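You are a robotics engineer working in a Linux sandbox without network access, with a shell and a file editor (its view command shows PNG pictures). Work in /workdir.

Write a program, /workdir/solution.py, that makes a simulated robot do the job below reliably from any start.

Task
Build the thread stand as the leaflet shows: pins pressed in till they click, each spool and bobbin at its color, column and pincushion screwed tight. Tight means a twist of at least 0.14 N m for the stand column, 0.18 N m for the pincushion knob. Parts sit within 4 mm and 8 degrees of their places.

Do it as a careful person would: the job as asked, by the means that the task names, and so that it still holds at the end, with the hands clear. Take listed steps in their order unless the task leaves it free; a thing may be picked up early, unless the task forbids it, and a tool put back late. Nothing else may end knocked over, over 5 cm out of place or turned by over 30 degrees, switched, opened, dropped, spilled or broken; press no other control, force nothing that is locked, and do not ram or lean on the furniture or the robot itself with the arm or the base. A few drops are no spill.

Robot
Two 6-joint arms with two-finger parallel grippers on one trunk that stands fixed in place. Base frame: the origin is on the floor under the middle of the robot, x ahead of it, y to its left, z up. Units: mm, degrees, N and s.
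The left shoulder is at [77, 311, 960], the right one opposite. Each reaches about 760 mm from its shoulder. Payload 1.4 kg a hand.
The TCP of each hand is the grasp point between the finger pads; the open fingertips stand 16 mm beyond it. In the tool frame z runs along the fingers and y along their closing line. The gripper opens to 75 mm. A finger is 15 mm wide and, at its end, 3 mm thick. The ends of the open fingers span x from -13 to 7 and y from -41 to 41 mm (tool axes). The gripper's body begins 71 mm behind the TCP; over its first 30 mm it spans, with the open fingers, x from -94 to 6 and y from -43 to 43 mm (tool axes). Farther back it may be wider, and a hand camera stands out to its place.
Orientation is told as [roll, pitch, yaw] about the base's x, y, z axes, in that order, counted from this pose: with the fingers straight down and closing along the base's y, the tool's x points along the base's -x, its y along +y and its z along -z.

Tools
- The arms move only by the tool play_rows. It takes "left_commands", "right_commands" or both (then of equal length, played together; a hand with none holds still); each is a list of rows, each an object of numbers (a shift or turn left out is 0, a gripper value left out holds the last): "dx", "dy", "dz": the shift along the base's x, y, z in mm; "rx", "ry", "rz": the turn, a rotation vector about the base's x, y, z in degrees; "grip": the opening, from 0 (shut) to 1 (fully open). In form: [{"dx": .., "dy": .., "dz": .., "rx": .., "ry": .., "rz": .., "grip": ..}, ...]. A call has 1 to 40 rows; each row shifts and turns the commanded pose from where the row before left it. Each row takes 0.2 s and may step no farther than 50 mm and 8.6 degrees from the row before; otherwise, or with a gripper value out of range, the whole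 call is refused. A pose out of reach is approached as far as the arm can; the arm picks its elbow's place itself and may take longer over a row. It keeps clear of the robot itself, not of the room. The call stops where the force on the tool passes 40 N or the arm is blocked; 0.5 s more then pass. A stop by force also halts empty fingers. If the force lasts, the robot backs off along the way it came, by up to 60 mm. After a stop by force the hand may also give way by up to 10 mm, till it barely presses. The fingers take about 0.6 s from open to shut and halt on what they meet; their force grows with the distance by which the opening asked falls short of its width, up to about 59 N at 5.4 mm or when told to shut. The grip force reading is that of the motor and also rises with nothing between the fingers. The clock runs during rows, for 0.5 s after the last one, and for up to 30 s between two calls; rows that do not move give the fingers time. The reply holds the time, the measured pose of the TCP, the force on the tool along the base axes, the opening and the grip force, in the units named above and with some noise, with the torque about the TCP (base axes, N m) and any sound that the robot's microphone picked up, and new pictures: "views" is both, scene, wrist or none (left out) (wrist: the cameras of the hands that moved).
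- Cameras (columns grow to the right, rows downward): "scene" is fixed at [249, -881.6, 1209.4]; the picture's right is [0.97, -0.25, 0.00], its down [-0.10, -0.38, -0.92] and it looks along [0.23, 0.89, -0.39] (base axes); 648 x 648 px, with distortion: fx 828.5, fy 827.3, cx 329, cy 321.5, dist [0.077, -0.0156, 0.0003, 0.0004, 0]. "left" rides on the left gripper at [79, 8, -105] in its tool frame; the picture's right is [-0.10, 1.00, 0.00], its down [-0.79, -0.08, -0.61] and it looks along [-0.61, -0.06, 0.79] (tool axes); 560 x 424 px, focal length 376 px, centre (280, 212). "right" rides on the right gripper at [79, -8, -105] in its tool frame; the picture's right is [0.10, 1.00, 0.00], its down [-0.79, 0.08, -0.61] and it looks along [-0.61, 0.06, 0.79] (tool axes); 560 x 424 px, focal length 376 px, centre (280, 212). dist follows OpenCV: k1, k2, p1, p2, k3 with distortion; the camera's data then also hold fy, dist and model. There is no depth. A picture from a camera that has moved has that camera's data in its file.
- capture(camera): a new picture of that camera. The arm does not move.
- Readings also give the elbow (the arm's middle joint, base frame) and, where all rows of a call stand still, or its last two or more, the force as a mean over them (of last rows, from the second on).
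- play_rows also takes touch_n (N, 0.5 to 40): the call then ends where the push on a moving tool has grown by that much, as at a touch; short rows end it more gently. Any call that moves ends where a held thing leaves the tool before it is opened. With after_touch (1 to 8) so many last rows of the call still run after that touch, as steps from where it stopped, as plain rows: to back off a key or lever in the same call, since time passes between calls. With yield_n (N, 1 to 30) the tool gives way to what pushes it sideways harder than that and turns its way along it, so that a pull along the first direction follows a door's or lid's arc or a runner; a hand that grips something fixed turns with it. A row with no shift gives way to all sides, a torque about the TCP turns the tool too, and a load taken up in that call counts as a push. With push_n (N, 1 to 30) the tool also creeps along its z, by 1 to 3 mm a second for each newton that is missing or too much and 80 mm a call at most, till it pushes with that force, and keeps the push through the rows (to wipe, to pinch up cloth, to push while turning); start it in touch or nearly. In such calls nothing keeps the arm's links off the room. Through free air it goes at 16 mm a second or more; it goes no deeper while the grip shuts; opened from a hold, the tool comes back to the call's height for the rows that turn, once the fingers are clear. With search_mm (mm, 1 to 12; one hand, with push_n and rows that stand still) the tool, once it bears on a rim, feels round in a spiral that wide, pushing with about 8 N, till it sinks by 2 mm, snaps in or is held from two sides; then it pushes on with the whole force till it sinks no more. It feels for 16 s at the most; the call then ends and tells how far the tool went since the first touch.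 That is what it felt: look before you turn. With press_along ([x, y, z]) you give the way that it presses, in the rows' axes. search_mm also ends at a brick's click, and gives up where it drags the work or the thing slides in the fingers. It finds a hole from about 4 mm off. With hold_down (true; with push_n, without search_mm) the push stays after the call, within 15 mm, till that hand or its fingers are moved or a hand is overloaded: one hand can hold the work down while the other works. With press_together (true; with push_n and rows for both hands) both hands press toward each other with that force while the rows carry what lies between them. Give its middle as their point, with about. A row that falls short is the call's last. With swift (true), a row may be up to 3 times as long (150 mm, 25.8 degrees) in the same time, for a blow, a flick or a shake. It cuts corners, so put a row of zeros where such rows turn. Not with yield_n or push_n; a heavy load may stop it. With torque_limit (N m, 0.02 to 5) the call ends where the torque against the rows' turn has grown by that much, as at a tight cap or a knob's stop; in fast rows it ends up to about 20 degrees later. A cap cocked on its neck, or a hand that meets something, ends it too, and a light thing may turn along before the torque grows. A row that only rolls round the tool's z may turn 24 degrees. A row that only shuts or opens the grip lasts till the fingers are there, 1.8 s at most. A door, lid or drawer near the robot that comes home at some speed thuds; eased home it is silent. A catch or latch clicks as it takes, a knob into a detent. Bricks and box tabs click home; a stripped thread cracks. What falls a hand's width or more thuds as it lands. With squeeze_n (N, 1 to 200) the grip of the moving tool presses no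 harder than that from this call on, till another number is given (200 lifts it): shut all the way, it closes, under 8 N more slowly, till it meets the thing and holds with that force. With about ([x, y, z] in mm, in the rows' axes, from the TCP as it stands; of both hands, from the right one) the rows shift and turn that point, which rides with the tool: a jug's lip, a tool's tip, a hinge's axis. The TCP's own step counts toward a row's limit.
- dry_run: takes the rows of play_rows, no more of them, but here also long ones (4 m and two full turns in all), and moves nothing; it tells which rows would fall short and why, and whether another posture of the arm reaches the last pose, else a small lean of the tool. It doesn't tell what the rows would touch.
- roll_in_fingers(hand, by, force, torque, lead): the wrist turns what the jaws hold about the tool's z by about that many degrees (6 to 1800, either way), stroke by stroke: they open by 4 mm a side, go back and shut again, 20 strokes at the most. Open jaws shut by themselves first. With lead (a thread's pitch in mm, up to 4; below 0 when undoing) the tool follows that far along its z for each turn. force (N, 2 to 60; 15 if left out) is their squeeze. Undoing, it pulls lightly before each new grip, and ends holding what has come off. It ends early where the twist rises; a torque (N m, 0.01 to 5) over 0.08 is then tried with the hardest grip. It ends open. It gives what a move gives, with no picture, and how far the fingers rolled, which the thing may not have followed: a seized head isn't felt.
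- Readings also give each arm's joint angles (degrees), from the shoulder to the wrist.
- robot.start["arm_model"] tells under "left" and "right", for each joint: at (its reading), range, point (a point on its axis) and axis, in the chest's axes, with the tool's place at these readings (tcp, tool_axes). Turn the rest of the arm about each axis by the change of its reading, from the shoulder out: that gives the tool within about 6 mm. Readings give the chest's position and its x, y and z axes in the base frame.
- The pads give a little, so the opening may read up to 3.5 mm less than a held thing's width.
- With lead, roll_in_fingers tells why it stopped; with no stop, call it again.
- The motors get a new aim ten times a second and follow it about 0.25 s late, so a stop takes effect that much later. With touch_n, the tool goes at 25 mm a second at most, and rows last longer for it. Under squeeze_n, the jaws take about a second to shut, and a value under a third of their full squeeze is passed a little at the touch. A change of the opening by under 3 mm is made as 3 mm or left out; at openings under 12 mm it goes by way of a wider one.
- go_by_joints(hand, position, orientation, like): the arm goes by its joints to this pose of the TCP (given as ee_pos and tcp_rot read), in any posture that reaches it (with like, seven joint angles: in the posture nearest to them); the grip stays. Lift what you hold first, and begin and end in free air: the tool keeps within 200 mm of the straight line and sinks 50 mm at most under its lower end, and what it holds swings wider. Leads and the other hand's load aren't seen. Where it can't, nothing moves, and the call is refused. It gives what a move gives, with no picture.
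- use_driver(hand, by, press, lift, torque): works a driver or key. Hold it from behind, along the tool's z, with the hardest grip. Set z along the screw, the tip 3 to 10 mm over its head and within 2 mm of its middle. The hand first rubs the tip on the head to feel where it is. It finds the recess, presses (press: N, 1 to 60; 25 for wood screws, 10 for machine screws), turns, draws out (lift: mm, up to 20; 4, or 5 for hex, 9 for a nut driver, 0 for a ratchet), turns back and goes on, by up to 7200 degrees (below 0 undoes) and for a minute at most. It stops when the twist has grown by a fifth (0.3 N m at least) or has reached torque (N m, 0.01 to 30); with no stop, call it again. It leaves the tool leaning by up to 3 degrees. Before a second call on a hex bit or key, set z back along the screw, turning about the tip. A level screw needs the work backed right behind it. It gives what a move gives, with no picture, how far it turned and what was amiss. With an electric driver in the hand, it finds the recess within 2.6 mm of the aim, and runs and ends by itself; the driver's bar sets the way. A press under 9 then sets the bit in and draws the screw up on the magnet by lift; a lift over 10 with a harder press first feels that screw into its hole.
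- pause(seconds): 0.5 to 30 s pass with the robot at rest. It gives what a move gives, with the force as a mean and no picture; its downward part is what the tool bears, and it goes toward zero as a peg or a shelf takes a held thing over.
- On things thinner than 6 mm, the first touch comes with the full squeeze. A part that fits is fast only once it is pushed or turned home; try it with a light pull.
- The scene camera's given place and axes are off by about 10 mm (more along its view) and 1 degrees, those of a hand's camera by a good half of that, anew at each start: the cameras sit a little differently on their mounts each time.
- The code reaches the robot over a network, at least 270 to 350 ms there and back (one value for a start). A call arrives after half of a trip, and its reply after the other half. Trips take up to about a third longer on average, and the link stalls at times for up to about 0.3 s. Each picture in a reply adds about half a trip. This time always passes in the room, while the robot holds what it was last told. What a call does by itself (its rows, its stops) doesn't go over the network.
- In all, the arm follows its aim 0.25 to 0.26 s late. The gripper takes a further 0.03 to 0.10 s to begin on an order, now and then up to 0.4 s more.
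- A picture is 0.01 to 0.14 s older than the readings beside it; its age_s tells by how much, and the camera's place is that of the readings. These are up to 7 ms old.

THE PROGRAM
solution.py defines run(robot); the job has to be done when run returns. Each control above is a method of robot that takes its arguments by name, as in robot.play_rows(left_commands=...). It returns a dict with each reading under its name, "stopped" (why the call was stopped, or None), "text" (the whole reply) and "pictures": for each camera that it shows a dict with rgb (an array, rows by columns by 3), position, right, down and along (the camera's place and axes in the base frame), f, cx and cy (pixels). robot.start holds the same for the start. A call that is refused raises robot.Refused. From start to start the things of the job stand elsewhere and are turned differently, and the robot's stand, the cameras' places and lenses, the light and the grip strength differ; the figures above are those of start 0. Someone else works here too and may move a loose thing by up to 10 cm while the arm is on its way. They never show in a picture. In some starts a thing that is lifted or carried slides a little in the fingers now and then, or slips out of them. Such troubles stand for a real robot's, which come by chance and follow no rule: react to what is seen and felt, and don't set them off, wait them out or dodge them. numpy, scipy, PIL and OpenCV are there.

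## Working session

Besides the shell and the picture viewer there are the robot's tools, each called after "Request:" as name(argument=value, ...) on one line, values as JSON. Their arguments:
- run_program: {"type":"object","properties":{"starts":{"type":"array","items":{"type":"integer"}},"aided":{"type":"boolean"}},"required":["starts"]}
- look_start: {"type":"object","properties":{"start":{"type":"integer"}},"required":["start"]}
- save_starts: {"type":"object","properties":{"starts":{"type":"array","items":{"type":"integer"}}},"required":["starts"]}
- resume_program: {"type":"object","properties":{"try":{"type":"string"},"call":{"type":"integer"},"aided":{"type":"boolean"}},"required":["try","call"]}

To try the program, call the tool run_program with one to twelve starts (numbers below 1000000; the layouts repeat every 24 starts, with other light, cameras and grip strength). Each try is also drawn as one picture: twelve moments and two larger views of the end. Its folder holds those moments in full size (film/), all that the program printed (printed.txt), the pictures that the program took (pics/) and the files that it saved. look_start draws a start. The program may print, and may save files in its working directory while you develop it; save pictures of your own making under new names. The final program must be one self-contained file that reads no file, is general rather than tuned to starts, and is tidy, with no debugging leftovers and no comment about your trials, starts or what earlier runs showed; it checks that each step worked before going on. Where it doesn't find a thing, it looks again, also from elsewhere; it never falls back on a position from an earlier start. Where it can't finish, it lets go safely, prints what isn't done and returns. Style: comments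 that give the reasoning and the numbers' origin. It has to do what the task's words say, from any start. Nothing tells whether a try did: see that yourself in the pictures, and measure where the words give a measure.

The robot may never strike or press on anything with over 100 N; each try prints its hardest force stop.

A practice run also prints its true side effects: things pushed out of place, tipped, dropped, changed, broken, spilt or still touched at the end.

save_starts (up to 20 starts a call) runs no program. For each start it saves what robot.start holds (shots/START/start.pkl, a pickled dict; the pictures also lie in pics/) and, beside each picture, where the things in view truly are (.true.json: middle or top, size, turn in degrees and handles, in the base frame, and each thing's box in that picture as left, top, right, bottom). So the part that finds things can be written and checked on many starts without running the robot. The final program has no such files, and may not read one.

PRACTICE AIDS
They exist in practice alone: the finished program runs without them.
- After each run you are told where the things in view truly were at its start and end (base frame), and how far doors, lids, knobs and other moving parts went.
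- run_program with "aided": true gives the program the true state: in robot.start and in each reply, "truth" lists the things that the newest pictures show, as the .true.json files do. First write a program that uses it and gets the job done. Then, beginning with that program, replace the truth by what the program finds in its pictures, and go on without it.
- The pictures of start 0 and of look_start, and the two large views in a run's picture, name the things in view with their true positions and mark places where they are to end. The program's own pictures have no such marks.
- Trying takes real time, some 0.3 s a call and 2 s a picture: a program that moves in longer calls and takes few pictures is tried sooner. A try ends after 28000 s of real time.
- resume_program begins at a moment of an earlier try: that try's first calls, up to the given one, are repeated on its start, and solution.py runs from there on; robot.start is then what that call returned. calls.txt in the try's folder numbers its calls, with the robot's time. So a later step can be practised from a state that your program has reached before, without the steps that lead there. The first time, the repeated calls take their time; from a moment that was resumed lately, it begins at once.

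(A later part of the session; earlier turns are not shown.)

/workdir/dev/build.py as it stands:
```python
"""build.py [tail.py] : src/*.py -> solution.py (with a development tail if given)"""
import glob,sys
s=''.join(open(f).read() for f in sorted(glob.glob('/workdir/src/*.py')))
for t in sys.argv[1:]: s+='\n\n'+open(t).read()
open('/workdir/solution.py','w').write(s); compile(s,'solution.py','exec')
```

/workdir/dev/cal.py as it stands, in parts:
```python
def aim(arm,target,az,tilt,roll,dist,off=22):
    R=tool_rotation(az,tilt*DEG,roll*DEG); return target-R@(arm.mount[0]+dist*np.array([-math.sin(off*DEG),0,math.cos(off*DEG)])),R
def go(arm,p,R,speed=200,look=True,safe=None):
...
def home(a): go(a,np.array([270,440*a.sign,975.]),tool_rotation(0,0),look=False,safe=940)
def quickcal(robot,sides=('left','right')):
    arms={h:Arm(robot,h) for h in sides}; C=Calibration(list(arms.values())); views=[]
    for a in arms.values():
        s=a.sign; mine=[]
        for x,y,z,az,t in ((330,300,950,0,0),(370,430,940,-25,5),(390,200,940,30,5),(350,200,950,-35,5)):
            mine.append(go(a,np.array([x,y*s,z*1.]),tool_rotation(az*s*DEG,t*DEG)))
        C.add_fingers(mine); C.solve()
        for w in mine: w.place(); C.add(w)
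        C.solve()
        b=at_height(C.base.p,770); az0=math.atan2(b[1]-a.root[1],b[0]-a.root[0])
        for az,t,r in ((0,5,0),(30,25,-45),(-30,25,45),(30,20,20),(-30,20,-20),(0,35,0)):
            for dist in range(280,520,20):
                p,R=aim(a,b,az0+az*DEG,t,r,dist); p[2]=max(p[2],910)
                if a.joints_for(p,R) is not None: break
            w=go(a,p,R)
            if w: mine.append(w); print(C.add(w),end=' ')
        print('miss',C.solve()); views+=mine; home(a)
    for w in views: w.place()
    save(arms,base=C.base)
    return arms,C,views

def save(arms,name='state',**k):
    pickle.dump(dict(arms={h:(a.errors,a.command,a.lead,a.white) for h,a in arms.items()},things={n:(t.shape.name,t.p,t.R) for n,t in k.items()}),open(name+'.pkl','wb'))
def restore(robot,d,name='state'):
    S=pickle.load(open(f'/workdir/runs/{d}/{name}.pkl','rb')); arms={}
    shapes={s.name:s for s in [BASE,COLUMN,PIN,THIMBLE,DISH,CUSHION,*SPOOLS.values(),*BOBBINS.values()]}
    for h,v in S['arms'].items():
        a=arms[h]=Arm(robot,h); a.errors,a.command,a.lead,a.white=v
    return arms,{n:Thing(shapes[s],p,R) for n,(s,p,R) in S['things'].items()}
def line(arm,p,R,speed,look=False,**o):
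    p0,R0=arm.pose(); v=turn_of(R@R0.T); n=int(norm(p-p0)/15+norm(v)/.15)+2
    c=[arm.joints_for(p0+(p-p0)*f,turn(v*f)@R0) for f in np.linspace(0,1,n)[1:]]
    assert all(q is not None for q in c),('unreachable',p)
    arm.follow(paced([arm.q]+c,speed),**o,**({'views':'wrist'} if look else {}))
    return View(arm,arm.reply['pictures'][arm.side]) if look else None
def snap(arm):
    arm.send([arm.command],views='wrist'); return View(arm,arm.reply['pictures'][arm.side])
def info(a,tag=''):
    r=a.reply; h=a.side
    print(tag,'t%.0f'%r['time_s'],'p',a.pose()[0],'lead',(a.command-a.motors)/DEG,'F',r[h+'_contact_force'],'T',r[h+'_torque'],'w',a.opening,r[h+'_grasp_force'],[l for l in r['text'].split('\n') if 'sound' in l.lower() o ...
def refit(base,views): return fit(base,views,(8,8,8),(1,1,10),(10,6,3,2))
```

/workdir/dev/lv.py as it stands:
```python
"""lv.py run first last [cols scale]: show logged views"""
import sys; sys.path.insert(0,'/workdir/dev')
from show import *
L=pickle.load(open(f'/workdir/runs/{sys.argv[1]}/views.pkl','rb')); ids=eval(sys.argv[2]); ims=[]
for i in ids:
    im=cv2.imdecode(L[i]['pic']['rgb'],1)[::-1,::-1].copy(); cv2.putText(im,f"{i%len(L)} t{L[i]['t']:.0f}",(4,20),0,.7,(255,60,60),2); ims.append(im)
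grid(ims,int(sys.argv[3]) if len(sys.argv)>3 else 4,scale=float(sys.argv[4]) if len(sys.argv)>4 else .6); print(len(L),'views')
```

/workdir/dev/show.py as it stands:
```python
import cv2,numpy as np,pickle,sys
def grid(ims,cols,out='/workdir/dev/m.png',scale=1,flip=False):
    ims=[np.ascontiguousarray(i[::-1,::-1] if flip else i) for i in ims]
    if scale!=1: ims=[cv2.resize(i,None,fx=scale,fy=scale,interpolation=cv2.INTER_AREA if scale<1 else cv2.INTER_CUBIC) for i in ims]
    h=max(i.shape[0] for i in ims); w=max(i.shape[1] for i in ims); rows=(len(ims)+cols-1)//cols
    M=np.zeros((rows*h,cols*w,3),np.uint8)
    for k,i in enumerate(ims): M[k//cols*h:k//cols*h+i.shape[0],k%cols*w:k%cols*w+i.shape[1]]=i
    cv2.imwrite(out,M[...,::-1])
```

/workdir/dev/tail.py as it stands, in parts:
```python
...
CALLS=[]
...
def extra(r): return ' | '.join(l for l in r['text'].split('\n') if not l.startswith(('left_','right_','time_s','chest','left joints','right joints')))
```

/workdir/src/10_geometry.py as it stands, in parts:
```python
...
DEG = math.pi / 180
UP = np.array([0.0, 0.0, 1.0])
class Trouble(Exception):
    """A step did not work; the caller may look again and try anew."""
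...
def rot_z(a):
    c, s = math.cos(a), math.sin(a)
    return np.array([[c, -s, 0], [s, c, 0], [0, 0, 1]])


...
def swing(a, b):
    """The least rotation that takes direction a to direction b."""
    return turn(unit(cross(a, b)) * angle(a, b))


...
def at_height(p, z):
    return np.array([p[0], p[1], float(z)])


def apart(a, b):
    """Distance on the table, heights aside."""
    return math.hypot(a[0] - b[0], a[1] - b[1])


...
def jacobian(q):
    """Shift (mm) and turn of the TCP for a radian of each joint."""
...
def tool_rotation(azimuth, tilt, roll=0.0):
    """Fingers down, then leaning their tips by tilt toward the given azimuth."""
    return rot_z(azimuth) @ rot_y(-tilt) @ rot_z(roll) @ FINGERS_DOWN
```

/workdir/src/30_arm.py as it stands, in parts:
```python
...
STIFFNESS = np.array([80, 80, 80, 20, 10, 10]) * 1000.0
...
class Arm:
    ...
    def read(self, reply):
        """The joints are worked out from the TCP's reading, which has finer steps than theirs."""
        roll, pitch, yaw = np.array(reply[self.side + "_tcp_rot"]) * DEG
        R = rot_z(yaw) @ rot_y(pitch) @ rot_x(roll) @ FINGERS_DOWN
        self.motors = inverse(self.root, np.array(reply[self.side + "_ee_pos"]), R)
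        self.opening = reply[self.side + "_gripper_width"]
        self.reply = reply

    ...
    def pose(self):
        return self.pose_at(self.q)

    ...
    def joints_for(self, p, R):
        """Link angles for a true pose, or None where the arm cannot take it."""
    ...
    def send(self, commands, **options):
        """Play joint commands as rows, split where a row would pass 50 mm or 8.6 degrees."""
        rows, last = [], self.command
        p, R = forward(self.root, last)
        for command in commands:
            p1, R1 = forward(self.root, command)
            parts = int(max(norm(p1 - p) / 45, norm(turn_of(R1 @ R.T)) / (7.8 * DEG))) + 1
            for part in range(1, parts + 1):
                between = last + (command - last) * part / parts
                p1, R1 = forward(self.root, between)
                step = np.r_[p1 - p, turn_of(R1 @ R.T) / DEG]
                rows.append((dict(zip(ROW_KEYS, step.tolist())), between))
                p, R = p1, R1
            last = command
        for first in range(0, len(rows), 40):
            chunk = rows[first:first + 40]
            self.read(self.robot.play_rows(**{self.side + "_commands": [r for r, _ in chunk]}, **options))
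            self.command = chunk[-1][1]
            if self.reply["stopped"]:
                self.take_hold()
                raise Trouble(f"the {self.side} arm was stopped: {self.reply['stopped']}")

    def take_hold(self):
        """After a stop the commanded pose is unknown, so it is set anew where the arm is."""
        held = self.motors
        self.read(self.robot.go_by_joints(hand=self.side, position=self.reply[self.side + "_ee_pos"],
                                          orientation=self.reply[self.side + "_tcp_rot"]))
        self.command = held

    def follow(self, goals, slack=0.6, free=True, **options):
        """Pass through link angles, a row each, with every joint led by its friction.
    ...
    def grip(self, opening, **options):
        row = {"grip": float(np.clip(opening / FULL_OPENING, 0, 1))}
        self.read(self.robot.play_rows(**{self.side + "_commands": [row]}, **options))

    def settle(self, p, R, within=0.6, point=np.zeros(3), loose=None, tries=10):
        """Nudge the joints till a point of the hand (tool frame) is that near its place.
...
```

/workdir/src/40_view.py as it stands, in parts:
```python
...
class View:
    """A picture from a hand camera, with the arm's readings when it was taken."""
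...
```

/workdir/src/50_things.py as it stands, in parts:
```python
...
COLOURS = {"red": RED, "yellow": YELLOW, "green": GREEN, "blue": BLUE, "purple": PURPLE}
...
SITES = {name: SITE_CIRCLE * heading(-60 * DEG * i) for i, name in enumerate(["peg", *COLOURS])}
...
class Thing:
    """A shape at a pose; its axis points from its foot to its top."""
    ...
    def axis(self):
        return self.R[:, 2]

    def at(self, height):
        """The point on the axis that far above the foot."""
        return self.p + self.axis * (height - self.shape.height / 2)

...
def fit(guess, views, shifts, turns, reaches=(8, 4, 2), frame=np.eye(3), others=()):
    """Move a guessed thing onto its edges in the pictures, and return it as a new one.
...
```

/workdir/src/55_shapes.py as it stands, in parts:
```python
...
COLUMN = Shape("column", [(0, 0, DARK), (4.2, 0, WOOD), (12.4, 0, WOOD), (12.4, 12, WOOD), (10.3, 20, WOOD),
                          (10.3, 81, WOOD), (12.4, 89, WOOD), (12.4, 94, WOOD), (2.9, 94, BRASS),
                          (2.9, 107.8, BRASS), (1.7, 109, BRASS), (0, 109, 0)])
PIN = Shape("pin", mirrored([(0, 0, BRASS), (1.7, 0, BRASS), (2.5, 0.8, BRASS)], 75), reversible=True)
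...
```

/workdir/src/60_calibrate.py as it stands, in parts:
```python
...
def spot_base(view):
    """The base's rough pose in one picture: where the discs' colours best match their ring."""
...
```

```bash
cd /workdir
python - <<'E'
s=open('/workdir/src/30_arm.py').read()
s=s.replace("""            if self.reply["stopped"]:
                self.take_hold()
                raise Trouble(f"the {self.side} arm was stopped: {self.reply['stopped']}")
""","""            short = [value for key, value in self.reply.items() if "out of reach" in key]
            if self.reply["stopped"] or short:
                why = self.reply["stopped"] or short[0]
                self.take_hold()
                raise Trouble(f"the {self.side} arm was stopped: {why}")
""")
open('/workdir/src/30_arm.py','w').write(s)
s=open('/workdir/dev/cal.py').read()
s=s.replace("""views=[]
    for a in arms.values():""","""views=[]
    for a in arms.values(): home(a)
    for a in arms.values():""")
s=s.replace("(30,20,20),(-30,20,-20),(0,35,0)","(30,20,20),(-30,20,-20),(0,35,0)").replace("((0,5,0),","((0,12,0),")
open('/workdir/dev/cal.py','w').write(s)
E
cat > dev/x1.py <<'E'
@dev
def run(robot):
    arms,C,views=quickcal(robot)
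    print('calls so far',len(CALLS))
    L=arms['left']; base=C.base; print(base.p)
    az=math.atan2(base.p[1]-300,base.p[0]-60); R=tool_rotation(az,30*DEG)
    pad=np.array([0,0,9.])
    tgt=lambda: at_height(base.p,779)-R@pad
    L.grip(30)
    w=go(L,tgt()-R[:,2]*50,R,safe=900); base=refit(base,[w]); print(base.p,base.support)
    info(L,'before hold'); L.take_hold(); info(L,'after hold'); print(extra(L.reply))
    w=line(L,tgt()+UP*18,R,60,look=True); base=refit(base,[w]); print(base.p,base.support); info(L)
    print(L.settle(tgt()+UP*18,R,loose=UP)); line(L,tgt(),R,20,look=True); info(L,'at stud')
    L.grip(0); snap(L); info(L,'shut')
    p0=L.pose()[0]
    line(L,p0+UP*8,R,20,look=True,free=False); info(L,'lifted')
    R2=rot_z(40*DEG)@R; p1=at_height(base.p+[-70,0,0],779)-R2@pad
    line(L,p1+UP*8,R2,50,look=True,free=False); info(L,'moved')
    line(L,p1,R2,15,look=True,free=False); info(L,'down')
    L.grip(30); line(L,p1+UP*60,R2,60,look=True); info(L,'up')
E
python dev/build.py dev/tail.py dev/cal.py dev/x1.py
```

```text
(no output)
```

Request:
run_program(starts=[3], aided=true)

```text
start 3: the program ran to its end; ended at 108 s after 34 calls; force stops 0; side effects: none; picture: runs/020_start3/film.png
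truly, at the start (base frame, mm): thread stand base middle [535.0, 5.0, 767.0], turned -95.0 degrees; embroidery spool middle [480.0, 296.0, 780.0], turned 86.0 degrees; bobbin middle [356.0, 244.0, 764.0], turned 86.0 degrees; embroidery spool middle [412.0, 180.0, 780.0], turned 86.0 degrees; bobbin middle [420.0, 300.0, 764.0], turned 86.0 degrees; embroidery spool middle [472.0, 176.0, 780.0], turned 86.0 degrees; bobbin middle [382.0, 341.0, 764.0], turned 7.0 degrees; embroidery spool middle [549.0, 338.0, 772.0], turned 16.0 degrees; bobbin middle [360.0, 304.0, 764.0], turned 86.0 degrees; embroidery spool middle [476.0, 236.0, 780.0], turned 86.0 degrees; bobbin middle [352.0, 184.0, 764.0], turned 86.0 degrees; notions dish middle [330.0, -185.0, 765.0], turned 4.0 degrees; thimble middle [455.0, -279.0, 769.0], turned -140.0 degrees; spool pin middle [489.0, -169.0, 799.0], turned 89.0 degrees; spool pin middle [488.0, -206.0, 799.0], turned 89.0 degrees; spool pin middle [487.0, -243.0, 799.0], turned 89.0 degrees
truly, at the end (base frame, mm): thread stand base middle [468.0, 11.0, 767.0], turned -62.0 degrees; embroidery spool middle [472.0, 176.0, 780.0], turned 86.0 degrees; notions dish middle [330.0, -185.0, 765.0], turned 4.0 degrees; thimble middle [455.0, -279.0, 769.0], turned -140.0 degrees; spool pin middle [489.0, -169.0, 799.0], turned 89.0 degrees; spool pin middle [488.0, -206.0, 799.0], turned 89.0 degrees; spool pin middle [487.0, -243.0, 799.0], turned 89.0 degrees; spool pin middle [486.0, -280.0, 799.0], turned 89.0 degrees; spool pin middle [486.0, -317.0, 799.0], turned 89.0 degrees; stand column middle [408.0, -336.0, 812.0], turned 89.0 degrees; pincushion knob middle [333.0, -283.0, 783.0], turned -154.0 degrees; pin board middle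 [415.0, -241.0, 764.0], turned -91.0 degrees; thread stand leaflet middle [748.0, 31.0, 883.0], turned -90.0 degrees; spool board middle [418.0, 270.0, 754.0], turned -94.0 degrees
```

```bash
cd /workdir; cat runs/020*/out.txt | cut -c1-300; python dev/lv.py 020_start3 'range(-8,0)'
```

```text
unreachable [ 374.7    91.39 1098.24]
True True True True True miss 0.3882595329756348
unreachable [ 382.55  -81.19 1098.24]
True True True True True miss 0.4807480310613769
calls so far 22
[537.86  10.01 760.  ]
[537.    10.86 760.21] 0.920097508256397
before hold t87 p [511.34  24.39 832.7 ] lead [-0.21  1.83  0.25 -0.64  0.76 -0.77] F [0.7, 0.2, 1.2] T [0.0, 0.06, -0.05] w 30.0 0.1 []
after hold t88 p [511.66  24.23 833.18] lead [-0.1   0.09 -0.02  0.02  0.21 -0.17] F [-0.5, 0.4, -0.7] T [-0.02, -0.01, 0.01] w 30.0 0.2 []

[537.18  10.92 760.52] 0.9299778484891306
 t90 p [533.2   13.61 805.46] lead [ 0.42  1.86 -1.59  1.28  0.2  -0.16] F [-5.4, 3.1, 1.0] T [-0.05, -0.03, 0.0] w 30.0 0.0 []
0.4469706746603414
at stud t93 p [534.71  13.25 788.17] lead [ 0.38  1.56  0.96 -1.    0.16 -0.11] F [0.0, -1.0, 0.8] T [0.03, 0.02, 0.02] w 30.0 0.0 []
shut t95 p [534.58  13.01 787.85] lead [ 0.34  1.6   0.77 -0.76  0.39 -0.14] F [-1.0, -0.1, 5.0] T [0.07, 0.06, 0.01] w 6.6 50.4 []
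lifted t97 p [531.11  15.54 789.54] lead [ 0.32 -1.99 -1.3   0.4   0.35 -0.19] F [-0.9, 0.6, -3.7] T [-0.09, -0.06, -0.01] w 6.6 49.9 []
moved t102 p [466.24  15.56 788.96] lead [-0.9  -2.2   0.6   1.57  0.51 -0.85] F [4.5, -2.4, -1.7] T [-0.13, 0.02, -0.01] w 6.6 50.5 []
down t104 p [465.68  15.46 788.02] lead [-0.87  1.74  0.73 -1.16 -1.44 -0.64] F [0.3, 3.4, 4.8] T [-0.07, 0.15, 0.0] w 6.6 49.6 []
up t108 p [462.5   10.06 842.49] lead [-0.34 -2.06 -1.07  1.02 -0.9  -0.72] F [0.9, -0.6, -2.9] T [0.03, -0.09, -0.02] w 29.6 0.1 []
real 74 cpu 3
26 views
```

```bash
cd /workdir
cat >> dev/cal.py <<'E'
def resume(robot,d,name='state'):
    arms,T=restore(robot,d,name)
    for a in arms.values(): a.command=a.motors; a.take_hold()
    return arms,T
def tr(arm,name):
    return [(t['centre'],t['tilt'],t['yaw']) for t in arm.reply.get('truth',[]) if name in t['name']]
def inhand(arm,thing,pose0):
    p0,R0=pose0; p,R=arm.pose(); return Thing(thing.shape,p+R@R0.T@(thing.p-p0),R@R0.T@thing.R)
E
cat > dev/x1.py <<'E'
@dev
def run(robot):
    arms,T=resume(robot,'020_start3'); L,A=arms['left'],arms['right']
    base=spot_base(w:=snap(L)); base=refit(base,[w]); print(base.p,base.support); home(L)
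    col=Thing(COLUMN,[411,-331,812.5],np.eye(3)); vs=[]
    az=math.atan2(-31,351)
    for d in(-30,25): vs.append(go(A,*aim(A,col.p+30*UP,az+d*DEG,15,0,230),safe=930))
    col=fit(col,vs,(8,8,1),(1,1,.01),(14,8,4,2)); print('col',col.p,col.axis,col.support)
    R=tool_rotation(az,18*DEG); g=col.at(88)
    A.grip(50); w=line(A,g+45*UP,R,80,look=True); col=fit(col,vs+[w],(2,2,1),(1,1,.01),(4,2)); print('col',col.p,col.support)
    g=col.at(88); line(A,g,R,40); print(A.settle(g,R,within=1)); A.grip(0); w=snap(A); info(A,'shut'); P0=A.pose()
    w=line(A,g+25*UP,R,30,look=True,free=False); info(A,'lifted'); c0=inhand(A,col,P0)
    c1=fit(c0,[w],(1,.5,1),(1.5,2,1),(6,4,2),frame=A.pose()[1]); print(c1.p-c0.p,c1.axis,c1.support,tr(A,'column')); col,P0=c1,A.pose()
    line(A,at_height(g,930),R,80,free=False)
    az=math.atan2(base.p[1]+300,base.p[0]-60); R=tool_rotation(az,18*DEG)
    def goal(foot):
        c=inhand(A,col,P0); p,R0=A.pose(); D=R@R0.T; D=swing(D@c.axis,UP)@D
        return foot+D@(p-c.at(0)),D@R0
    go(A,*goal(at_height(base.p,835)),speed=120,look=False)
    for z in(805,791):
        w=line(A,*goal(at_height(base.p,z)),40,look=True); c0=inhand(A,col,P0)
        base=fit(base,[w],(5,5,3),(.5,.5,10),(8,4,2),others=[c0]); c1=fit(c0,[w],(1,.5,1),(1.5,1,1),(6,4,2),frame=A.pose()[1]); col,P0=c1,A.pose()
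        print(base.p,base.support,c1.p-c0.p,c1.axis,c1.support,tr(A,'column'),tr(A,'base'))
    p,R=goal(at_height(base.p,790)); print(A.settle(p,R,point=(col.at(0)-P0[0])@P0[1],loose=UP)); snap(A); info(A,'over')
    save(arms,base=base,col=inhand(A,col,P0)); print('calls',len(CALLS))
    for k in range(1,7):
        A.follow([A.joints_for(p-(3*k-1.5)*UP,R),A.joints_for(p-3*k*UP,R)],free=False,views='wrist'); View(A,A.reply['pictures']['right']); info(A,k); print('    foot',inhand(A,col,P0).at(0)-at_height(base.p,770),tr(A,'column'),extra(A.reply))
E
python dev/build.py dev/tail.py dev/cal.py dev/x1.py
```

```text
(no output)
```

Request:
resume_program(try="020_start3", call=34, aided=true)

```text
start 3: the program ran to its end; ended at 167 s after 26 calls; force stops 0; side effects: stand column is still touched; picture: runs/021_start3/film.png
truly, at the start (base frame, mm): thread stand base middle [535.0, 5.0, 767.0], turned -95.0 degrees; embroidery spool middle [480.0, 296.0, 780.0], turned 86.0 degrees; bobbin middle [356.0, 244.0, 764.0], turned 86.0 degrees; embroidery spool middle [412.0, 180.0, 780.0], turned 86.0 degrees; bobbin middle [420.0, 300.0, 764.0], turned 86.0 degrees; embroidery spool middle [472.0, 176.0, 780.0], turned 86.0 degrees; bobbin middle [382.0, 341.0, 764.0], turned 7.0 degrees; embroidery spool middle [549.0, 338.0, 772.0], turned 16.0 degrees; bobbin middle [360.0, 304.0, 764.0], turned 86.0 degrees; embroidery spool middle [476.0, 236.0, 780.0], turned 86.0 degrees; bobbin middle [352.0, 184.0, 764.0], turned 86.0 degrees; notions dish middle [330.0, -185.0, 765.0], turned 4.0 degrees; thimble middle [455.0, -279.0, 769.0], turned -140.0 degrees; spool pin middle [489.0, -169.0, 799.0], turned 89.0 degrees; spool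 pin middle [488.0, -206.0, 799.0], turned 89.0 degrees; spool pin middle [487.0, -243.0, 799.0], turned 89.0 degrees
truly, at the end (base frame, mm): thread stand base middle [468.0, 11.0, 767.0], turned -62.0 degrees; embroidery spool middle [480.0, 296.0, 780.0], turned 86.0 degrees; bobbin middle [356.0, 244.0, 764.0], turned 86.0 degrees; embroidery spool middle [412.0, 180.0, 780.0], turned 86.0 degrees; bobbin middle [420.0, 300.0, 764.0], turned 86.0 degrees; embroidery spool middle [472.0, 176.0, 780.0], turned 86.0 degrees; bobbin middle [382.0, 341.0, 764.0], turned 7.0 degrees; embroidery spool middle [549.0, 338.0, 772.0], turned 16.0 degrees; bobbin middle [360.0, 304.0, 764.0], turned 86.0 degrees; embroidery spool middle [476.0, 236.0, 780.0], turned 86.0 degrees; bobbin middle [352.0, 184.0, 764.0], turned 86.0 degrees; notions dish middle [330.0, -185.0, 765.0], turned 4.0 degrees; thimble middle [455.0, -279.0, 769.0], turned -140.0 degrees; spool pin middle [489.0, -169.0, 799.0], turned 89.0 degrees; spool pin middle [488.0, -206.0, 799.0], turned 89.0 degrees; spool pin middle [487.0, -243.0, 799.0], turned 89.0 degrees
```

```bash
cd /workdir; cat runs/021*/out.txt | cut -c1-300; python dev/lv.py 021_start3 '[1,3,4,5,6,7,8,-1]'; tail -3 runs/021*/calls.txt
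```

```text
[469.11  16.5  759.76] 0.9643236277145009
col [ 414.23 -334.84  813.17] [0.01 0.01 1.  ] 0.5114360950567399
col [ 414.12 -334.83  813.41] 0.48815216551335194
0.4393553138468391
shut t133 p [ 414.96 -334.53  846.49] lead [ 0.34  1.17  0.69 -0.53 -0.65  0.43] F [-0.5, -1.0, 4.6] T [-0.01, 0.06, 0.06] w 22.2 49.3 []
lifted t136 p [ 413.23 -334.67  869.71] lead [-0.47 -1.56 -1.41  0.93  0.98  0.36] F [-0.1, 0.9, -2.2] T [-0.05, -0.03, 0.0] w 22.2 49.6 []
[-0.55  0.29  0.27] [0.02 0.01 1.  ] 0.43218648689619593 []
unreachable [470.18  17.   922.32]
[469.64  15.42 760.13] 0.9711353657402612 [ 0.25 -0.17 -0.03] [ 0. -0.  1.] 0.45037626131979497 [] [([468.0, 11.0, 767.0], 0, -62.0)]
[469.57  15.28 760.14] 0.9632395118499376 [-0.3  -0.46  0.69] [0.01 0.   1.  ] 0.5403514918393206 [] [([468.0, 11.0, 767.0], 0, -62.0)]
0.44697320252531175
over t157 p [470.67  16.24 876.56] lead [ 0.19 -0.44  0.02  1.05 -0.61 -0.28] F [2.1, 1.7, 0.1] T [0.07, -0.01, -0.02] w 22.2 48.6 []
calls 15
1 t158 p [470.2   15.79 873.04] lead [ 0.22 -0.46  0.49 -0.76 -0.72 -0.26] F [2.5, 2.1, 0.4] T [-0.04, 0.05, -0.03] w 22.2 49.8 []
    foot [-0.69 -0.85 16.38] [] 
2 t160 p [470.56  16.74 871.15] lead [ 0.49 -0.48  0.72 -0.79 -1.09 -0.33] F [3.6, 1.5, 0.9] T [0.0, 0.04, -0.02] w 22.2 50.3 []
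    foot [-0.09  0.29 14.48] [] 
3 t161 p [470.34  16.42 868.94] lead [ 0.47 -0.52  0.92 -1.09 -0.99 -0.35] F [3.9, 2.9, 0.8] T [0.02, 0.07, -0.01] w 22.2 49.8 []
    foot [-0.35 -0.24 12.28] [] 
4 t163 p [469.59  15.59 863.01] lead [ 0.43 -0.32 -0.15 -0.27 -0.81 -0.3 ] F [4.6, 2.2, 0.7] T [0.03, 0.19, -0.01] w 22.2 50.0 []
    foot [-0.98 -1.35  6.35] [] 
5 t165 p [470.35  15.87 863.95] lead [ 0.39  1.76  0.3  -0.7  -0.6  -0.33] F [3.3, 1.7, 6.0] T [0.09, 0.16, 0.01] w 22.2 50.0 []
    foot [ 0.27 -1.05  7.29] [] 
6 t166 p [470.53  15.64 863.86] lead [ 0.4   1.83  0.84 -1.3   1.25 -0.32] F [-0.7, -2.3, 6.2] T [0.04, 0.0, -0.05] w 22.2 50.1 []
    foot [ 0.52 -1.36  7.2 ] [] 
real 58 cpu 1
15 views
58 163.1 s play_rows
59 164.7 s play_rows
60 166.3 s play_rows
```

View /workdir/dev/m.png

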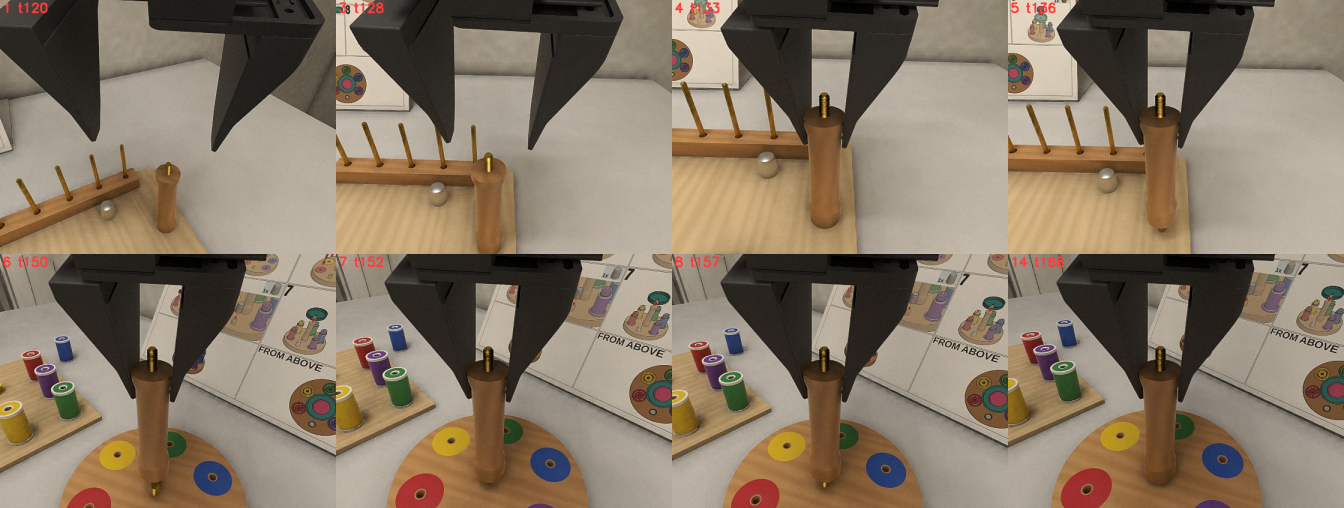

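```bash
cd /workdir; cat >> dev/cal.py <<'E'
def give(q,F,T=np.zeros(3)): return jacobian(q).T@np.r_[F,np.array(T)*1000]/STIFFNESS
def arc(A,c,p,R,a0,a1,dz=0,F=0,step=7.5,**o):
    n=int(abs(a1-a0)/step)+1; gs=[]
    for f in np.linspace(0,1,n+1)[1:]:
        Z=rot_z((a0+(a1-a0)*f)*DEG); q=A.joints_for(c+Z@(p-c)+UP*dz*f,Z@R); assert q is not None,('unreachable',a0+(a1-a0)*f)
        gs.append(q+give(q,-F*UP))
    A.follow(gs,free=False,**o)
E
cat > dev/x1.py <<'E'
@dev
def run(robot):
    arms,T=resume(robot,'021_start3'); L,A=arms['left'],arms['right']; base=T['base']
    p,R=A.pose(); c=at_height(base.p,p[2]); print(p-c)
    print([a for a in range(-120,121,10) if A.joints_for(c+rot_z(a*DEG)@(p-c),rot_z(a*DEG)@R) is not None])
    a0=0
    for k in range(9):
        for a1 in ([-30,-60] if k==0 else [0,-60]):
            arc(A,c,p,R,a0,a1,F=4,views='wrist'); w=View(A,A.reply['pictures']['right']); a0=a1; info(A,f'{k} {a1}')
            col=Thing(COLUMN,at_height(base.p,A.pose()[0][2]-88+54.5),np.eye(3))
            base=fit(base,[w],(5,5,3),(.5,.5,30),(14,8,4,2),others=[col]); col=fit(col,[w],(2,2,4),(1,1,1),(8,4,2))
            print('     base',base.p,'%.1f'%(math.atan2(base.R[1,0],base.R[0,0])/DEG),'%.2f'%base.support,'col',col.at(0)-at_height(base.p,770),col.axis[:2],extra(A.reply))
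        c=at_height(base.p,p[2])
        A.grip(38); arc(A,c,p,R,-60,60); a0=60; A.grip(0)
    save(arms,base=base)
E
python dev/build.py dev/tail.py dev/cal.py dev/x1.py
```

```text
(no output)
```

Request:
resume_program(try="021_start3", call=60, aided=true)

```text
start 3: the program ran to its end; ended at 171 s after 3 calls; force stops 0; side effects: stand column is still touched; picture: runs/022_start3/film.png
truly, at the start (base frame, mm): thread stand base middle [535.0, 5.0, 767.0], turned -95.0 degrees; embroidery spool middle [480.0, 296.0, 780.0], turned 86.0 degrees; bobbin middle [356.0, 244.0, 764.0], turned 86.0 degrees; embroidery spool middle [412.0, 180.0, 780.0], turned 86.0 degrees; bobbin middle [420.0, 300.0, 764.0], turned 86.0 degrees; embroidery spool middle [472.0, 176.0, 780.0], turned 86.0 degrees; bobbin middle [382.0, 341.0, 764.0], turned 7.0 degrees; embroidery spool middle [549.0, 338.0, 772.0], turned 16.0 degrees; bobbin middle [360.0, 304.0, 764.0], turned 86.0 degrees; embroidery spool middle [476.0, 236.0, 780.0], turned 86.0 degrees; bobbin middle [352.0, 184.0, 764.0], turned 86.0 degrees; notions dish middle [330.0, -185.0, 765.0], turned 4.0 degrees; thimble middle [455.0, -279.0, 769.0], turned -140.0 degrees; spool pin middle [489.0, -169.0, 799.0], turned 89.0 degrees; spool pin middle [488.0, -206.0, 799.0], turned 89.0 degrees; spool pin middle [487.0, -243.0, 799.0], turned 89.0 degrees
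truly, at the end (base frame, mm): thread stand base middle [468.0, 11.0, 767.0], turned -62.0 degrees; embroidery spool middle [480.0, 296.0, 780.0], turned 86.0 degrees; bobbin middle [356.0, 244.0, 764.0], turned 86.0 degrees; embroidery spool middle [412.0, 180.0, 780.0], turned 86.0 degrees; bobbin middle [420.0, 300.0, 764.0], turned 86.0 degrees; embroidery spool middle [472.0, 176.0, 780.0], turned 86.0 degrees; bobbin middle [382.0, 341.0, 764.0], turned 7.0 degrees; embroidery spool middle [549.0, 338.0, 772.0], turned 16.0 degrees; bobbin middle [360.0, 304.0, 764.0], turned 86.0 degrees; embroidery spool middle [476.0, 236.0, 780.0], turned 86.0 degrees; bobbin middle [352.0, 184.0, 764.0], turned 86.0 degrees; notions dish middle [330.0, -185.0, 765.0], turned 4.0 degrees; thimble middle [455.0, -279.0, 769.0], turned -140.0 degrees; spool pin middle [489.0, -169.0, 799.0], turned 89.0 degrees; spool pin middle [488.0, -206.0, 799.0], turned 89.0 degrees; spool pin middle [487.0, -243.0, 799.0], turned 89.0 degrees
```

```bash
cd /workdir; cat runs/022*/out.txt | cut -c1-200; tail -1 runs/022*/calls.txt
```

```text
[1.1  0.33 0.  ]
[-50, -40, -30, -20, -10, 0, 10, 20, 30, 40, 50, 60]
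0 -30 t171 p [470.82  15.13 863.1 ] lead [ 0.47  2.86 -0.89  1.53 -0.94  1.35] F [-5.5, -4.3, 2.0] T [0.0, 0.04, 0.06] w 22.2 49.8 []
     base [469.35  15.12 759.45] -151.4 0.97 col [-1.11 -0.15  6.76] [ 0.01 -0.01] 
Traceback (most recent call last):
  File "solution.py", line 856, in run
    try: f(robot)
         ~^^^^^^^
  File "solution.py", line 952, in run
    arc(A,c,p,R,a0,a1,F=4,views='wrist'); w=View(A,A.reply['pictures']['right']); a0=a1; info(A,f'{k} {a1}')
    ~~~^^^^^^^^^^^^^^^^^^^^^^^^^^^^^^^^^
  File "solution.py", line 939, in arc
    Z=rot_z((a0+(a1-a0)*f)*DEG); q=A.joints_for(c+Z@(p-c)+UP*dz*f,Z@R); assert q is not None,('unreachable',a0+(a1-a0)*f)
                                                                               ^^^^^^^^^^^^^
AssertionError: ('unreachable', np.float64(-60.0))
real 6 cpu 1
63 170.7 s play_rows
```

```bash
cd /workdir; sed -i 's/\[-30,-60\] if k==0 else \[0,-60\]/[-45] if k==0 else [-45]/; s/arc(A,c,p,R,-60,60); a0=60/arc(A,c,p,R,-45,55); a0=55/; s/for k in range(9)/for k in range(14)/' dev/x1.py; python dev/build.py dev/tail.py dev/cal.py dev/x1.py
```

```text
(no output)
```

Request:
resume_program(try="021_start3", call=60, aided=true)

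```text
start 3: the program ran to its end; ended at 319 s after 58 calls; force stops 0; side effects: stand column is still touched; picture: runs/023_start3/film.png
truly, at the start (base frame, mm): thread stand base middle [535.0, 5.0, 767.0], turned -95.0 degrees; embroidery spool middle [480.0, 296.0, 780.0], turned 86.0 degrees; bobbin middle [356.0, 244.0, 764.0], turned 86.0 degrees; embroidery spool middle [412.0, 180.0, 780.0], turned 86.0 degrees; bobbin middle [420.0, 300.0, 764.0], turned 86.0 degrees; embroidery spool middle [472.0, 176.0, 780.0], turned 86.0 degrees; bobbin middle [382.0, 341.0, 764.0], turned 7.0 degrees; embroidery spool middle [549.0, 338.0, 772.0], turned 16.0 degrees; bobbin middle [360.0, 304.0, 764.0], turned 86.0 degrees; embroidery spool middle [476.0, 236.0, 780.0], turned 86.0 degrees; bobbin middle [352.0, 184.0, 764.0], turned 86.0 degrees; notions dish middle [330.0, -185.0, 765.0], turned 4.0 degrees; thimble middle [455.0, -279.0, 769.0], turned -140.0 degrees; spool pin middle [489.0, -169.0, 799.0], turned 89.0 degrees; spool pin middle [488.0, -206.0, 799.0], turned 89.0 degrees; spool pin middle [487.0, -243.0, 799.0], turned 89.0 degrees
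truly, at the end (base frame, mm): thread stand base middle [467.0, 11.0, 768.0], turned -62.0 degrees; embroidery spool middle [480.0, 296.0, 780.0], turned 86.0 degrees; bobbin middle [356.0, 244.0, 764.0], turned 86.0 degrees; embroidery spool middle [412.0, 180.0, 780.0], turned 86.0 degrees; bobbin middle [420.0, 300.0, 764.0], turned 86.0 degrees; embroidery spool middle [472.0, 176.0, 780.0], turned 86.0 degrees; bobbin middle [382.0, 341.0, 764.0], turned 7.0 degrees; embroidery spool middle [549.0, 338.0, 772.0], turned 16.0 degrees; bobbin middle [360.0, 304.0, 764.0], turned 86.0 degrees; embroidery spool middle [476.0, 236.0, 780.0], turned 86.0 degrees; bobbin middle [352.0, 184.0, 764.0], turned 86.0 degrees; notions dish middle [330.0, -185.0, 765.0], turned 4.0 degrees; thimble middle [455.0, -279.0, 769.0], turned -140.0 degrees; spool pin middle [489.0, -169.0, 799.0], turned 89.0 degrees; spool pin middle [488.0, -206.0, 799.0], turned 89.0 degrees; spool pin middle [487.0, -243.0, 799.0], turned 89.0 degrees
```

```bash
cd /workdir; cat runs/023*/out.txt | cut -c1-200; tail -1 runs/023*/calls.txt
```

```text
[1.1  0.33 0.  ]
[-50, -40, -30, -20, -10, 0, 10, 20, 30, 40, 50, 60]
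0 -45 t171 p [470.76  14.82 863.08] lead [ 0.46  2.68 -0.56  1.2  -0.79  1.24] F [-5.5, -4.6, 1.7] T [0.04, 0.07, 0.06] w 22.2 49.8 []
     base [469.11  15.05 759.47] -151.3 0.97 col [-1.47  0.02  7.39] [ 0. -0.] 
1 -45 t182 p [470.94  14.66 865.24] lead [ 0.34  3.18 -1.06  1.56 -0.43  1.29] F [-4.6, -4.3, 3.3] T [-0.08, 0.08, 0.07] w 22.6 50.2 []
     base [468.93  14.96 759.19] -151.4 0.97 col [-1.31  0.13  6.45] [0.01 0.  ] 
2 -45 t193 p [470.84  14.56 865.24] lead [ 0.33  3.24 -1.17  1.66 -0.47  1.48] F [-5.2, -4.7, 3.0] T [-0.14, 0.06, 0.09] w 22.6 50.0 []
     base [468.65  14.9  759.42] -151.3 0.96 col [0.15 0.24 5.83] [-0. -0.] 
3 -45 t204 p [471.86  14.46 865.54] lead [ 0.36  2.98 -0.63  1.43 -0.39  1.43] F [-3.9, -3.9, 3.2] T [-0.21, 0.11, 0.03] w 22.6 49.5 []
     base [468.56  14.88 759.41] -151.4 0.96 col [-1.36 -0.17  6.07] [0.01 0.01] 
4 -45 t215 p [471.87  14.67 864.74] lead [ 0.34  2.65 -0.18  1.13 -0.36  1.28] F [-3.9, -3.3, 3.0] T [-0.08, 0.09, 0.04] w 22.2 50.0 []
     base [468.82  14.98 759.34] -151.4 0.97 col [-1.68 -0.11  5.61] [0.01 0.01] 
5 -45 t226 p [471.36  14.95 864.41] lead [ 0.37  2.67 -0.27  1.14 -0.58  1.29] F [-4.7, -4.4, 3.4] T [-0.04, 0.1, 0.08] w 22.6 49.2 []
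     base [468.8   15.2  759.27] -151.4 0.97 col [-1.32 -0.05  5.5 ] [-0.  0.] 
6 -45 t236 p [471.04  14.87 865.13] lead [ 0.32  2.99 -0.73  1.41 -0.43  1.28] F [-3.7, -4.4, 3.1] T [-0.07, 0.12, 0.05] w 22.6 49.8 []
     base [468.87  15.08 759.46] -151.4 0.96 col [-1.6  -0.04  5.27] [0. 0.] 
7 -45 t247 p [471.77  14.56 864.63] lead [ 0.35  2.66 -0.22  1.12 -0.31  1.37] F [-4.1, -4.3, 3.8] T [-0.1, 0.1, 0.06] w 22.6 49.9 []
     base [468.93  14.96 759.35] -151.4 0.96 col [-1.72 -0.    4.97] [0. 0.] 
8 -45 t258 p [471.56  14.54 864.52] lead [ 0.4   2.85 -0.59  1.34 -0.49  1.23] F [-5.0, -4.8, 3.7] T [-0.07, 0.09, 0.07] w 22.6 49.9 []
     base [468.77  14.83 759.23] -151.4 0.97 col [-1.71  0.04  4.59] [0. 0.] 
9 -45 t269 p [471.76  14.55 864.73] lead [ 0.37  2.93 -0.72  1.52 -0.48  1.53] F [-3.7, -4.2, 3.9] T [-0.09, 0.09, 0.09] w 22.6 49.5 []
     base [468.65  14.96 759.33] -151.4 0.97 col [-1.46 -0.05  3.89] [0. 0.] 
10 -45 t280 p [472.85  14.89 864.66] lead [ 0.4   1.83  1.32  0.13 -0.33  1.07] F [-4.0, -4.4, 3.9] T [0.03, 0.07, 0.05] w 22.6 50.5 []
     base [468.91  15.3  759.59] -151.2 0.97 col [-1.34 -0.03  3.68] [0.01 0.  ] 
11 -45 t290 p [471.68  14.62 863.81] lead [ 0.53  2.6  -0.26  1.17 -0.83  1.16] F [-5.1, -5.4, 2.6] T [0.09, 0.07, 0.08] w 22.6 50.3 []
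     base [468.49  14.83 759.26] -151.3 0.97 col [-3.93 -0.2   7.39] [0.04 0.01] 
12 -45 t301 p [472.38  14.7  864.19] lead [ 0.43  2.19  0.53  0.66 -0.57  1.22] F [-4.3, -4.1, 3.1] T [-0.03, 0.1, 0.08] w 22.6 50.1 []
     base [469.05  15.19 759.71] -151.3 0.96 col [-1.51  0.01  3.46] [ 0. -0.] 
13 -45 t312 p [472.07  14.98 863.57] lead [ 0.53  2.29  0.22  0.85 -0.83  1.12] F [-6.0, -5.2, 3.5] T [0.21, -0.03, 0.08] w 22.6 50.1 []
     base [468.88  15.14 759.81] -151.3 0.97 col [-1.44  0.03  3.14] [0. 0.] 
real 148 cpu 1
118 318.9 s play_rows
```

```bash
cd /workdir
cat > dev/x1.py <<'E'
@dev
def run(robot):
    arms,T=resume(robot,'023_start3'); L,A=arms['left'],arms['right']; base=T['base']
    p,R=A.pose(); c=at_height(base.p,p[2]); print(p-c)
    R=tool_rotation(math.atan2(c[1]+300,c[0]-60),18*DEG); p=c=at_height(c,860)
    A.grip(38); arc(A,c,p,R,54,55); A.grip(0); n=0
    for k in range(14):
        a0=55; out=[]
        for a1 in (30,5,-20,-45):
            arc(A,c,p,R,a0,a1,F=4 if n<2 else 12,step=5); a0=a1; out.append('%.2f/%.2f %s'%(A.reply['right_torque'][2],(A.command-A.motors)[5]/DEG,extra(A.reply)))
        w=snap(A); y0=math.atan2(base.R[1,0],base.R[0,0])/DEG; b=spot_base(w)
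        col=Thing(COLUMN,at_height(base.p,826),np.eye(3))
        base=fit(b,[w],(5,5,3),(.5,.5,30),(14,8,4,2),others=[col]); y=math.atan2(base.R[1,0],base.R[0,0])/DEG
        print(k,out,base.p,'%.1f'%y,A.reply['right_contact_force'],'t%.0f'%A.reply['time_s'])
        n+=abs(y-y0)>5
        if n>=4: break
        p=c=at_height(base.p,p[2]); A.grip(38); arc(A,c,p,R,-45,55); A.grip(0)
    A.grip(50); line(A,p+60*UP,A.pose()[1],60,look=True)
    save(arms,base=base)
E
python dev/build.py dev/tail.py dev/cal.py dev/x1.py
```

```text
(no output)
```

Request:
resume_program(try="023_start3", call=118, aided=true)

```text
start 3: the program ran to its end; ended at 438 s after 59 calls; force stops 0; side effects: none; picture: runs/024_start3/film.png
truly, at the start (base frame, mm): thread stand base middle [535.0, 5.0, 767.0], turned -95.0 degrees; embroidery spool middle [480.0, 296.0, 780.0], turned 86.0 degrees; bobbin middle [356.0, 244.0, 764.0], turned 86.0 degrees; embroidery spool middle [412.0, 180.0, 780.0], turned 86.0 degrees; bobbin middle [420.0, 300.0, 764.0], turned 86.0 degrees; embroidery spool middle [472.0, 176.0, 780.0], turned 86.0 degrees; bobbin middle [382.0, 341.0, 764.0], turned 7.0 degrees; embroidery spool middle [549.0, 338.0, 772.0], turned 16.0 degrees; bobbin middle [360.0, 304.0, 764.0], turned 86.0 degrees; embroidery spool middle [476.0, 236.0, 780.0], turned 86.0 degrees; bobbin middle [352.0, 184.0, 764.0], turned 86.0 degrees; notions dish middle [330.0, -185.0, 765.0], turned 4.0 degrees; thimble middle [455.0, -279.0, 769.0], turned -140.0 degrees; spool pin middle [489.0, -169.0, 799.0], turned 89.0 degrees; spool pin middle [488.0, -206.0, 799.0], turned 89.0 degrees; spool pin middle [487.0, -243.0, 799.0], turned 89.0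 degrees
truly, at the end (base frame, mm): thread stand base middle [456.0, 15.0, 767.0], turned 121.0 degrees; embroidery spool middle [480.0, 296.0, 780.0], turned 86.0 degrees; bobbin middle [356.0, 244.0, 764.0], turned 86.0 degrees; embroidery spool middle [412.0, 180.0, 780.0], turned 86.0 degrees; bobbin middle [420.0, 300.0, 764.0], turned 86.0 degrees; embroidery spool middle [472.0, 176.0, 780.0], turned 86.0 degrees; bobbin middle [382.0, 341.0, 764.0], turned 7.0 degrees; bobbin middle [360.0, 304.0, 764.0], turned 86.0 degrees; embroidery spool middle [476.0, 236.0, 780.0], turned 86.0 degrees; bobbin middle [352.0, 184.0, 764.0], turned 86.0 degrees; notions dish middle [330.0, -185.0, 765.0], turned 4.0 degrees; thimble middle [455.0, -279.0, 769.0], turned -140.0 degrees; spool pin middle [489.0, -169.0, 799.0], turned 89.0 degrees; spool pin middle [488.0, -206.0, 799.0], turned 89.0 degrees; spool pin middle [487.0, -243.0, 799.0], turned 89.0 degrees; spool pin middle [486.0, -280.0, 799.0], turned 89.0 degrees
```

```bash
cd /workdir; cat runs/024*/out.txt | cut -c1-250; tail -1 runs/024*/calls.txt
```

```text
[0.85 2.51 0.  ]
0 ['0.03/1.06 ', '0.05/1.01 ', '0.14/1.43 ', '0.36/2.67 '] [468.85  14.63 759.3 ] -152.8 [-4.9, -4.8, 4.0] t335
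1 ['0.32/2.53 ', '0.34/2.45 ', '0.26/1.90 ', '0.25/1.80 '] [466.6   15.69 759.39] 141.8 [-5.1, -4.6, 0.9] t352
2 ['0.36/2.32 ', '0.29/2.02 ', '0.31/1.93 ', '0.30/2.32 '] [465.73  16.7  759.71] 75.7 [-4.3, -5.3, 2.0] t368
3 ['0.30/2.33 ', '0.47/3.33 ', '0.45/3.16 ', '0.53/3.68 '] [464.07  17.61 758.56] 71.0 [-2.6, -4.1, 10.4] t385
4 ['0.39/2.83 ', '0.41/2.72 ', '0.51/3.30 ', '0.60/3.68 '] [462.7   18.58 758.69] 60.5 [-0.9, -3.1, 10.6] t402
5 ['0.25/1.81 ', '0.49/3.45 ', '0.49/3.65 ', '0.44/3.28 '] [461.84  19.06 758.45] 56.3 [-1.8, -5.3, 10.4] t420
6 ['0.33/2.59 ', '0.41/2.98 ', '0.55/3.95 ', '0.63/4.23 '] [457.16  18.65 758.61] 32.0 [-1.7, -2.9, 10.9] t436
Traceback (most recent call last):
  File "solution.py", line 856, in run
    try: f(robot)
         ~^^^^^^^
  File "solution.py", line 961, in run
    A.grip(50); line(A,p+60*UP,A.pose()[1],60,look=True)
                ~~~~^^^^^^^^^^^^^^^^^^^^^^^^^^^^^^^^^^^^
  File "solution.py", line 918, in line
    assert all(q is not None for q in c),('unreachable',p)
           ~~~^^^^^^^^^^^^^^^^^^^^^^^^^^
AssertionError: ('unreachable', array([461.84,  19.06, 920.  ]))
real 154 cpu 1
177 437.9 s play_rows
```

```bash
cd /workdir
cat > dev/x1.py <<'E'
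@dev
def run(robot):
    arms,T=resume(robot,'023_start3'); L,A=arms['left'],arms['right']
    p,R=A.pose(); w=line(A,p-R[:,2]*25+[-10,-10,10],R,60,look=True)
    base=fit(spot_base(w),[w],(5,5,3),(.5,.5,30),(14,8,4,2)); print(base.p,base.support)
    w=go(A,np.array([400,-60,935.]),tool_rotation(.6,18*DEG)); col=Thing(COLUMN,at_height(base.p,770+54.5),np.eye(3))
    pin=Thing(PIN,[492,-166,799.5],np.eye(3)); vs=[]; az=math.atan2(134,432)
    for d in(30,-25): vs.append(go(A,*aim(A,pin.p+10*UP,az+d*DEG,20,0,200),safe=900))
    pin=fit(pin,vs,(6,6,1),(3,3,.01),(14,8,4,2)); print('pin',pin.p,pin.axis,pin.support,tr(A,'spool pin')[:1])
    R=tool_rotation(az,25*DEG); g=pin.at(60)
    A.grip(25); w=line(A,g+38*UP,R,80,look=True); pin=fit(pin,vs+[w],(2,2,1),(2,2,.01),(4,2)); print('pin',pin.p,pin.axis,pin.support)
    g=pin.at(60); line(A,g,R,40); print(A.settle(g,R,within=.8)); w=snap(A); A.grip(0); w=snap(A); info(A,'shut'); P0=A.pose()
    w=line(A,g+35*UP,R,30,look=True,free=False); info(A,'lifted'); c0=inhand(A,pin,P0)
    c1=fit(c0,[w],(1,.5,1),(2.5,2,1),(6,4,2),frame=A.pose()[1]); print(c1.p-c0.p,c1.axis,c1.support); pin,P0=c1,A.pose()
    name=min(COLOURS,key=lambda n:apart(base.p+base.R@SITES[n],[460,-200])); hole=lambda z:at_height(base.p+base.R@SITES[name],z); print(name,hole(770))
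    az=math.atan2(hole(0)[1]+300,hole(0)[0]-60); R=tool_rotation(az,25*DEG)
    def goal(foot):
        c=inhand(A,pin,P0); p,R0=A.pose(); D=R@R0.T; D=swing(D@c.axis,UP)@D
        return foot+D@(p-c.at(0)),D@R0
    go(A,*goal(hole(810)),speed=120,look=False,safe=900)
    azl=math.atan2(hole(0)[1]-300,hole(0)[0]-60)
    print(go(L,*aim(L,hole(790),azl-25*DEG,30,0,330),safe=920))
    for z in(790,778):
        w=line(A,*goal(hole(z)),40,look=True); c0=inhand(A,pin,P0); wl=snap(L)
        base=fit(base,[w],(5,5,3),(.5,.5,10),(8,4,2),others=[c0,col]); c1=fit(c0,[w],(1,.5,1),(1.5,1,1),(6,4,2),frame=A.pose()[1]); pin,P0=c1,A.pose()
        bl=fit(base,[wl],(5,5,3),(.5,.5,10),(8,4,2),others=[c0,col]); wl.eye=wl.eye+base.p-bl.p
        c2=fit(c0,[w,wl],(2,2,2),(3,3,1),(6,4,2))
        print(base.p,base.support,bl.p-base.p,'mono',c1.at(0)-hole(770),c1.axis,c1.support,'stereo',c2.at(0)-hole(770),c2.axis,c2.support)
    pin=c2
    p,R=goal(hole(775)); print(A.settle(p,R,point=(pin.at(0)-P0[0])@P0[1],loose=UP)); snap(A); info(A,'over')
    save(arms,base=base,pin=inhand(A,pin,P0)); print('calls',len(CALLS))
    for k in range(1,13):
        q=A.joints_for(p-min(3*k,15)*UP,R); q=q+give(q,-max(0,k-4)*2.5*UP)
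        A.follow([(A.q+q)/2,q] if k<3 else [q],free=False,views='wrist'); View(A,A.reply['pictures']['right']); info(A,k); print('    foot',inhand(A,pin,P0).at(0)-hole(770),extra(A.reply))
    snap(L)
E
python dev/build.py dev/tail.py dev/cal.py dev/x1.py
```

```text
(no output)
```

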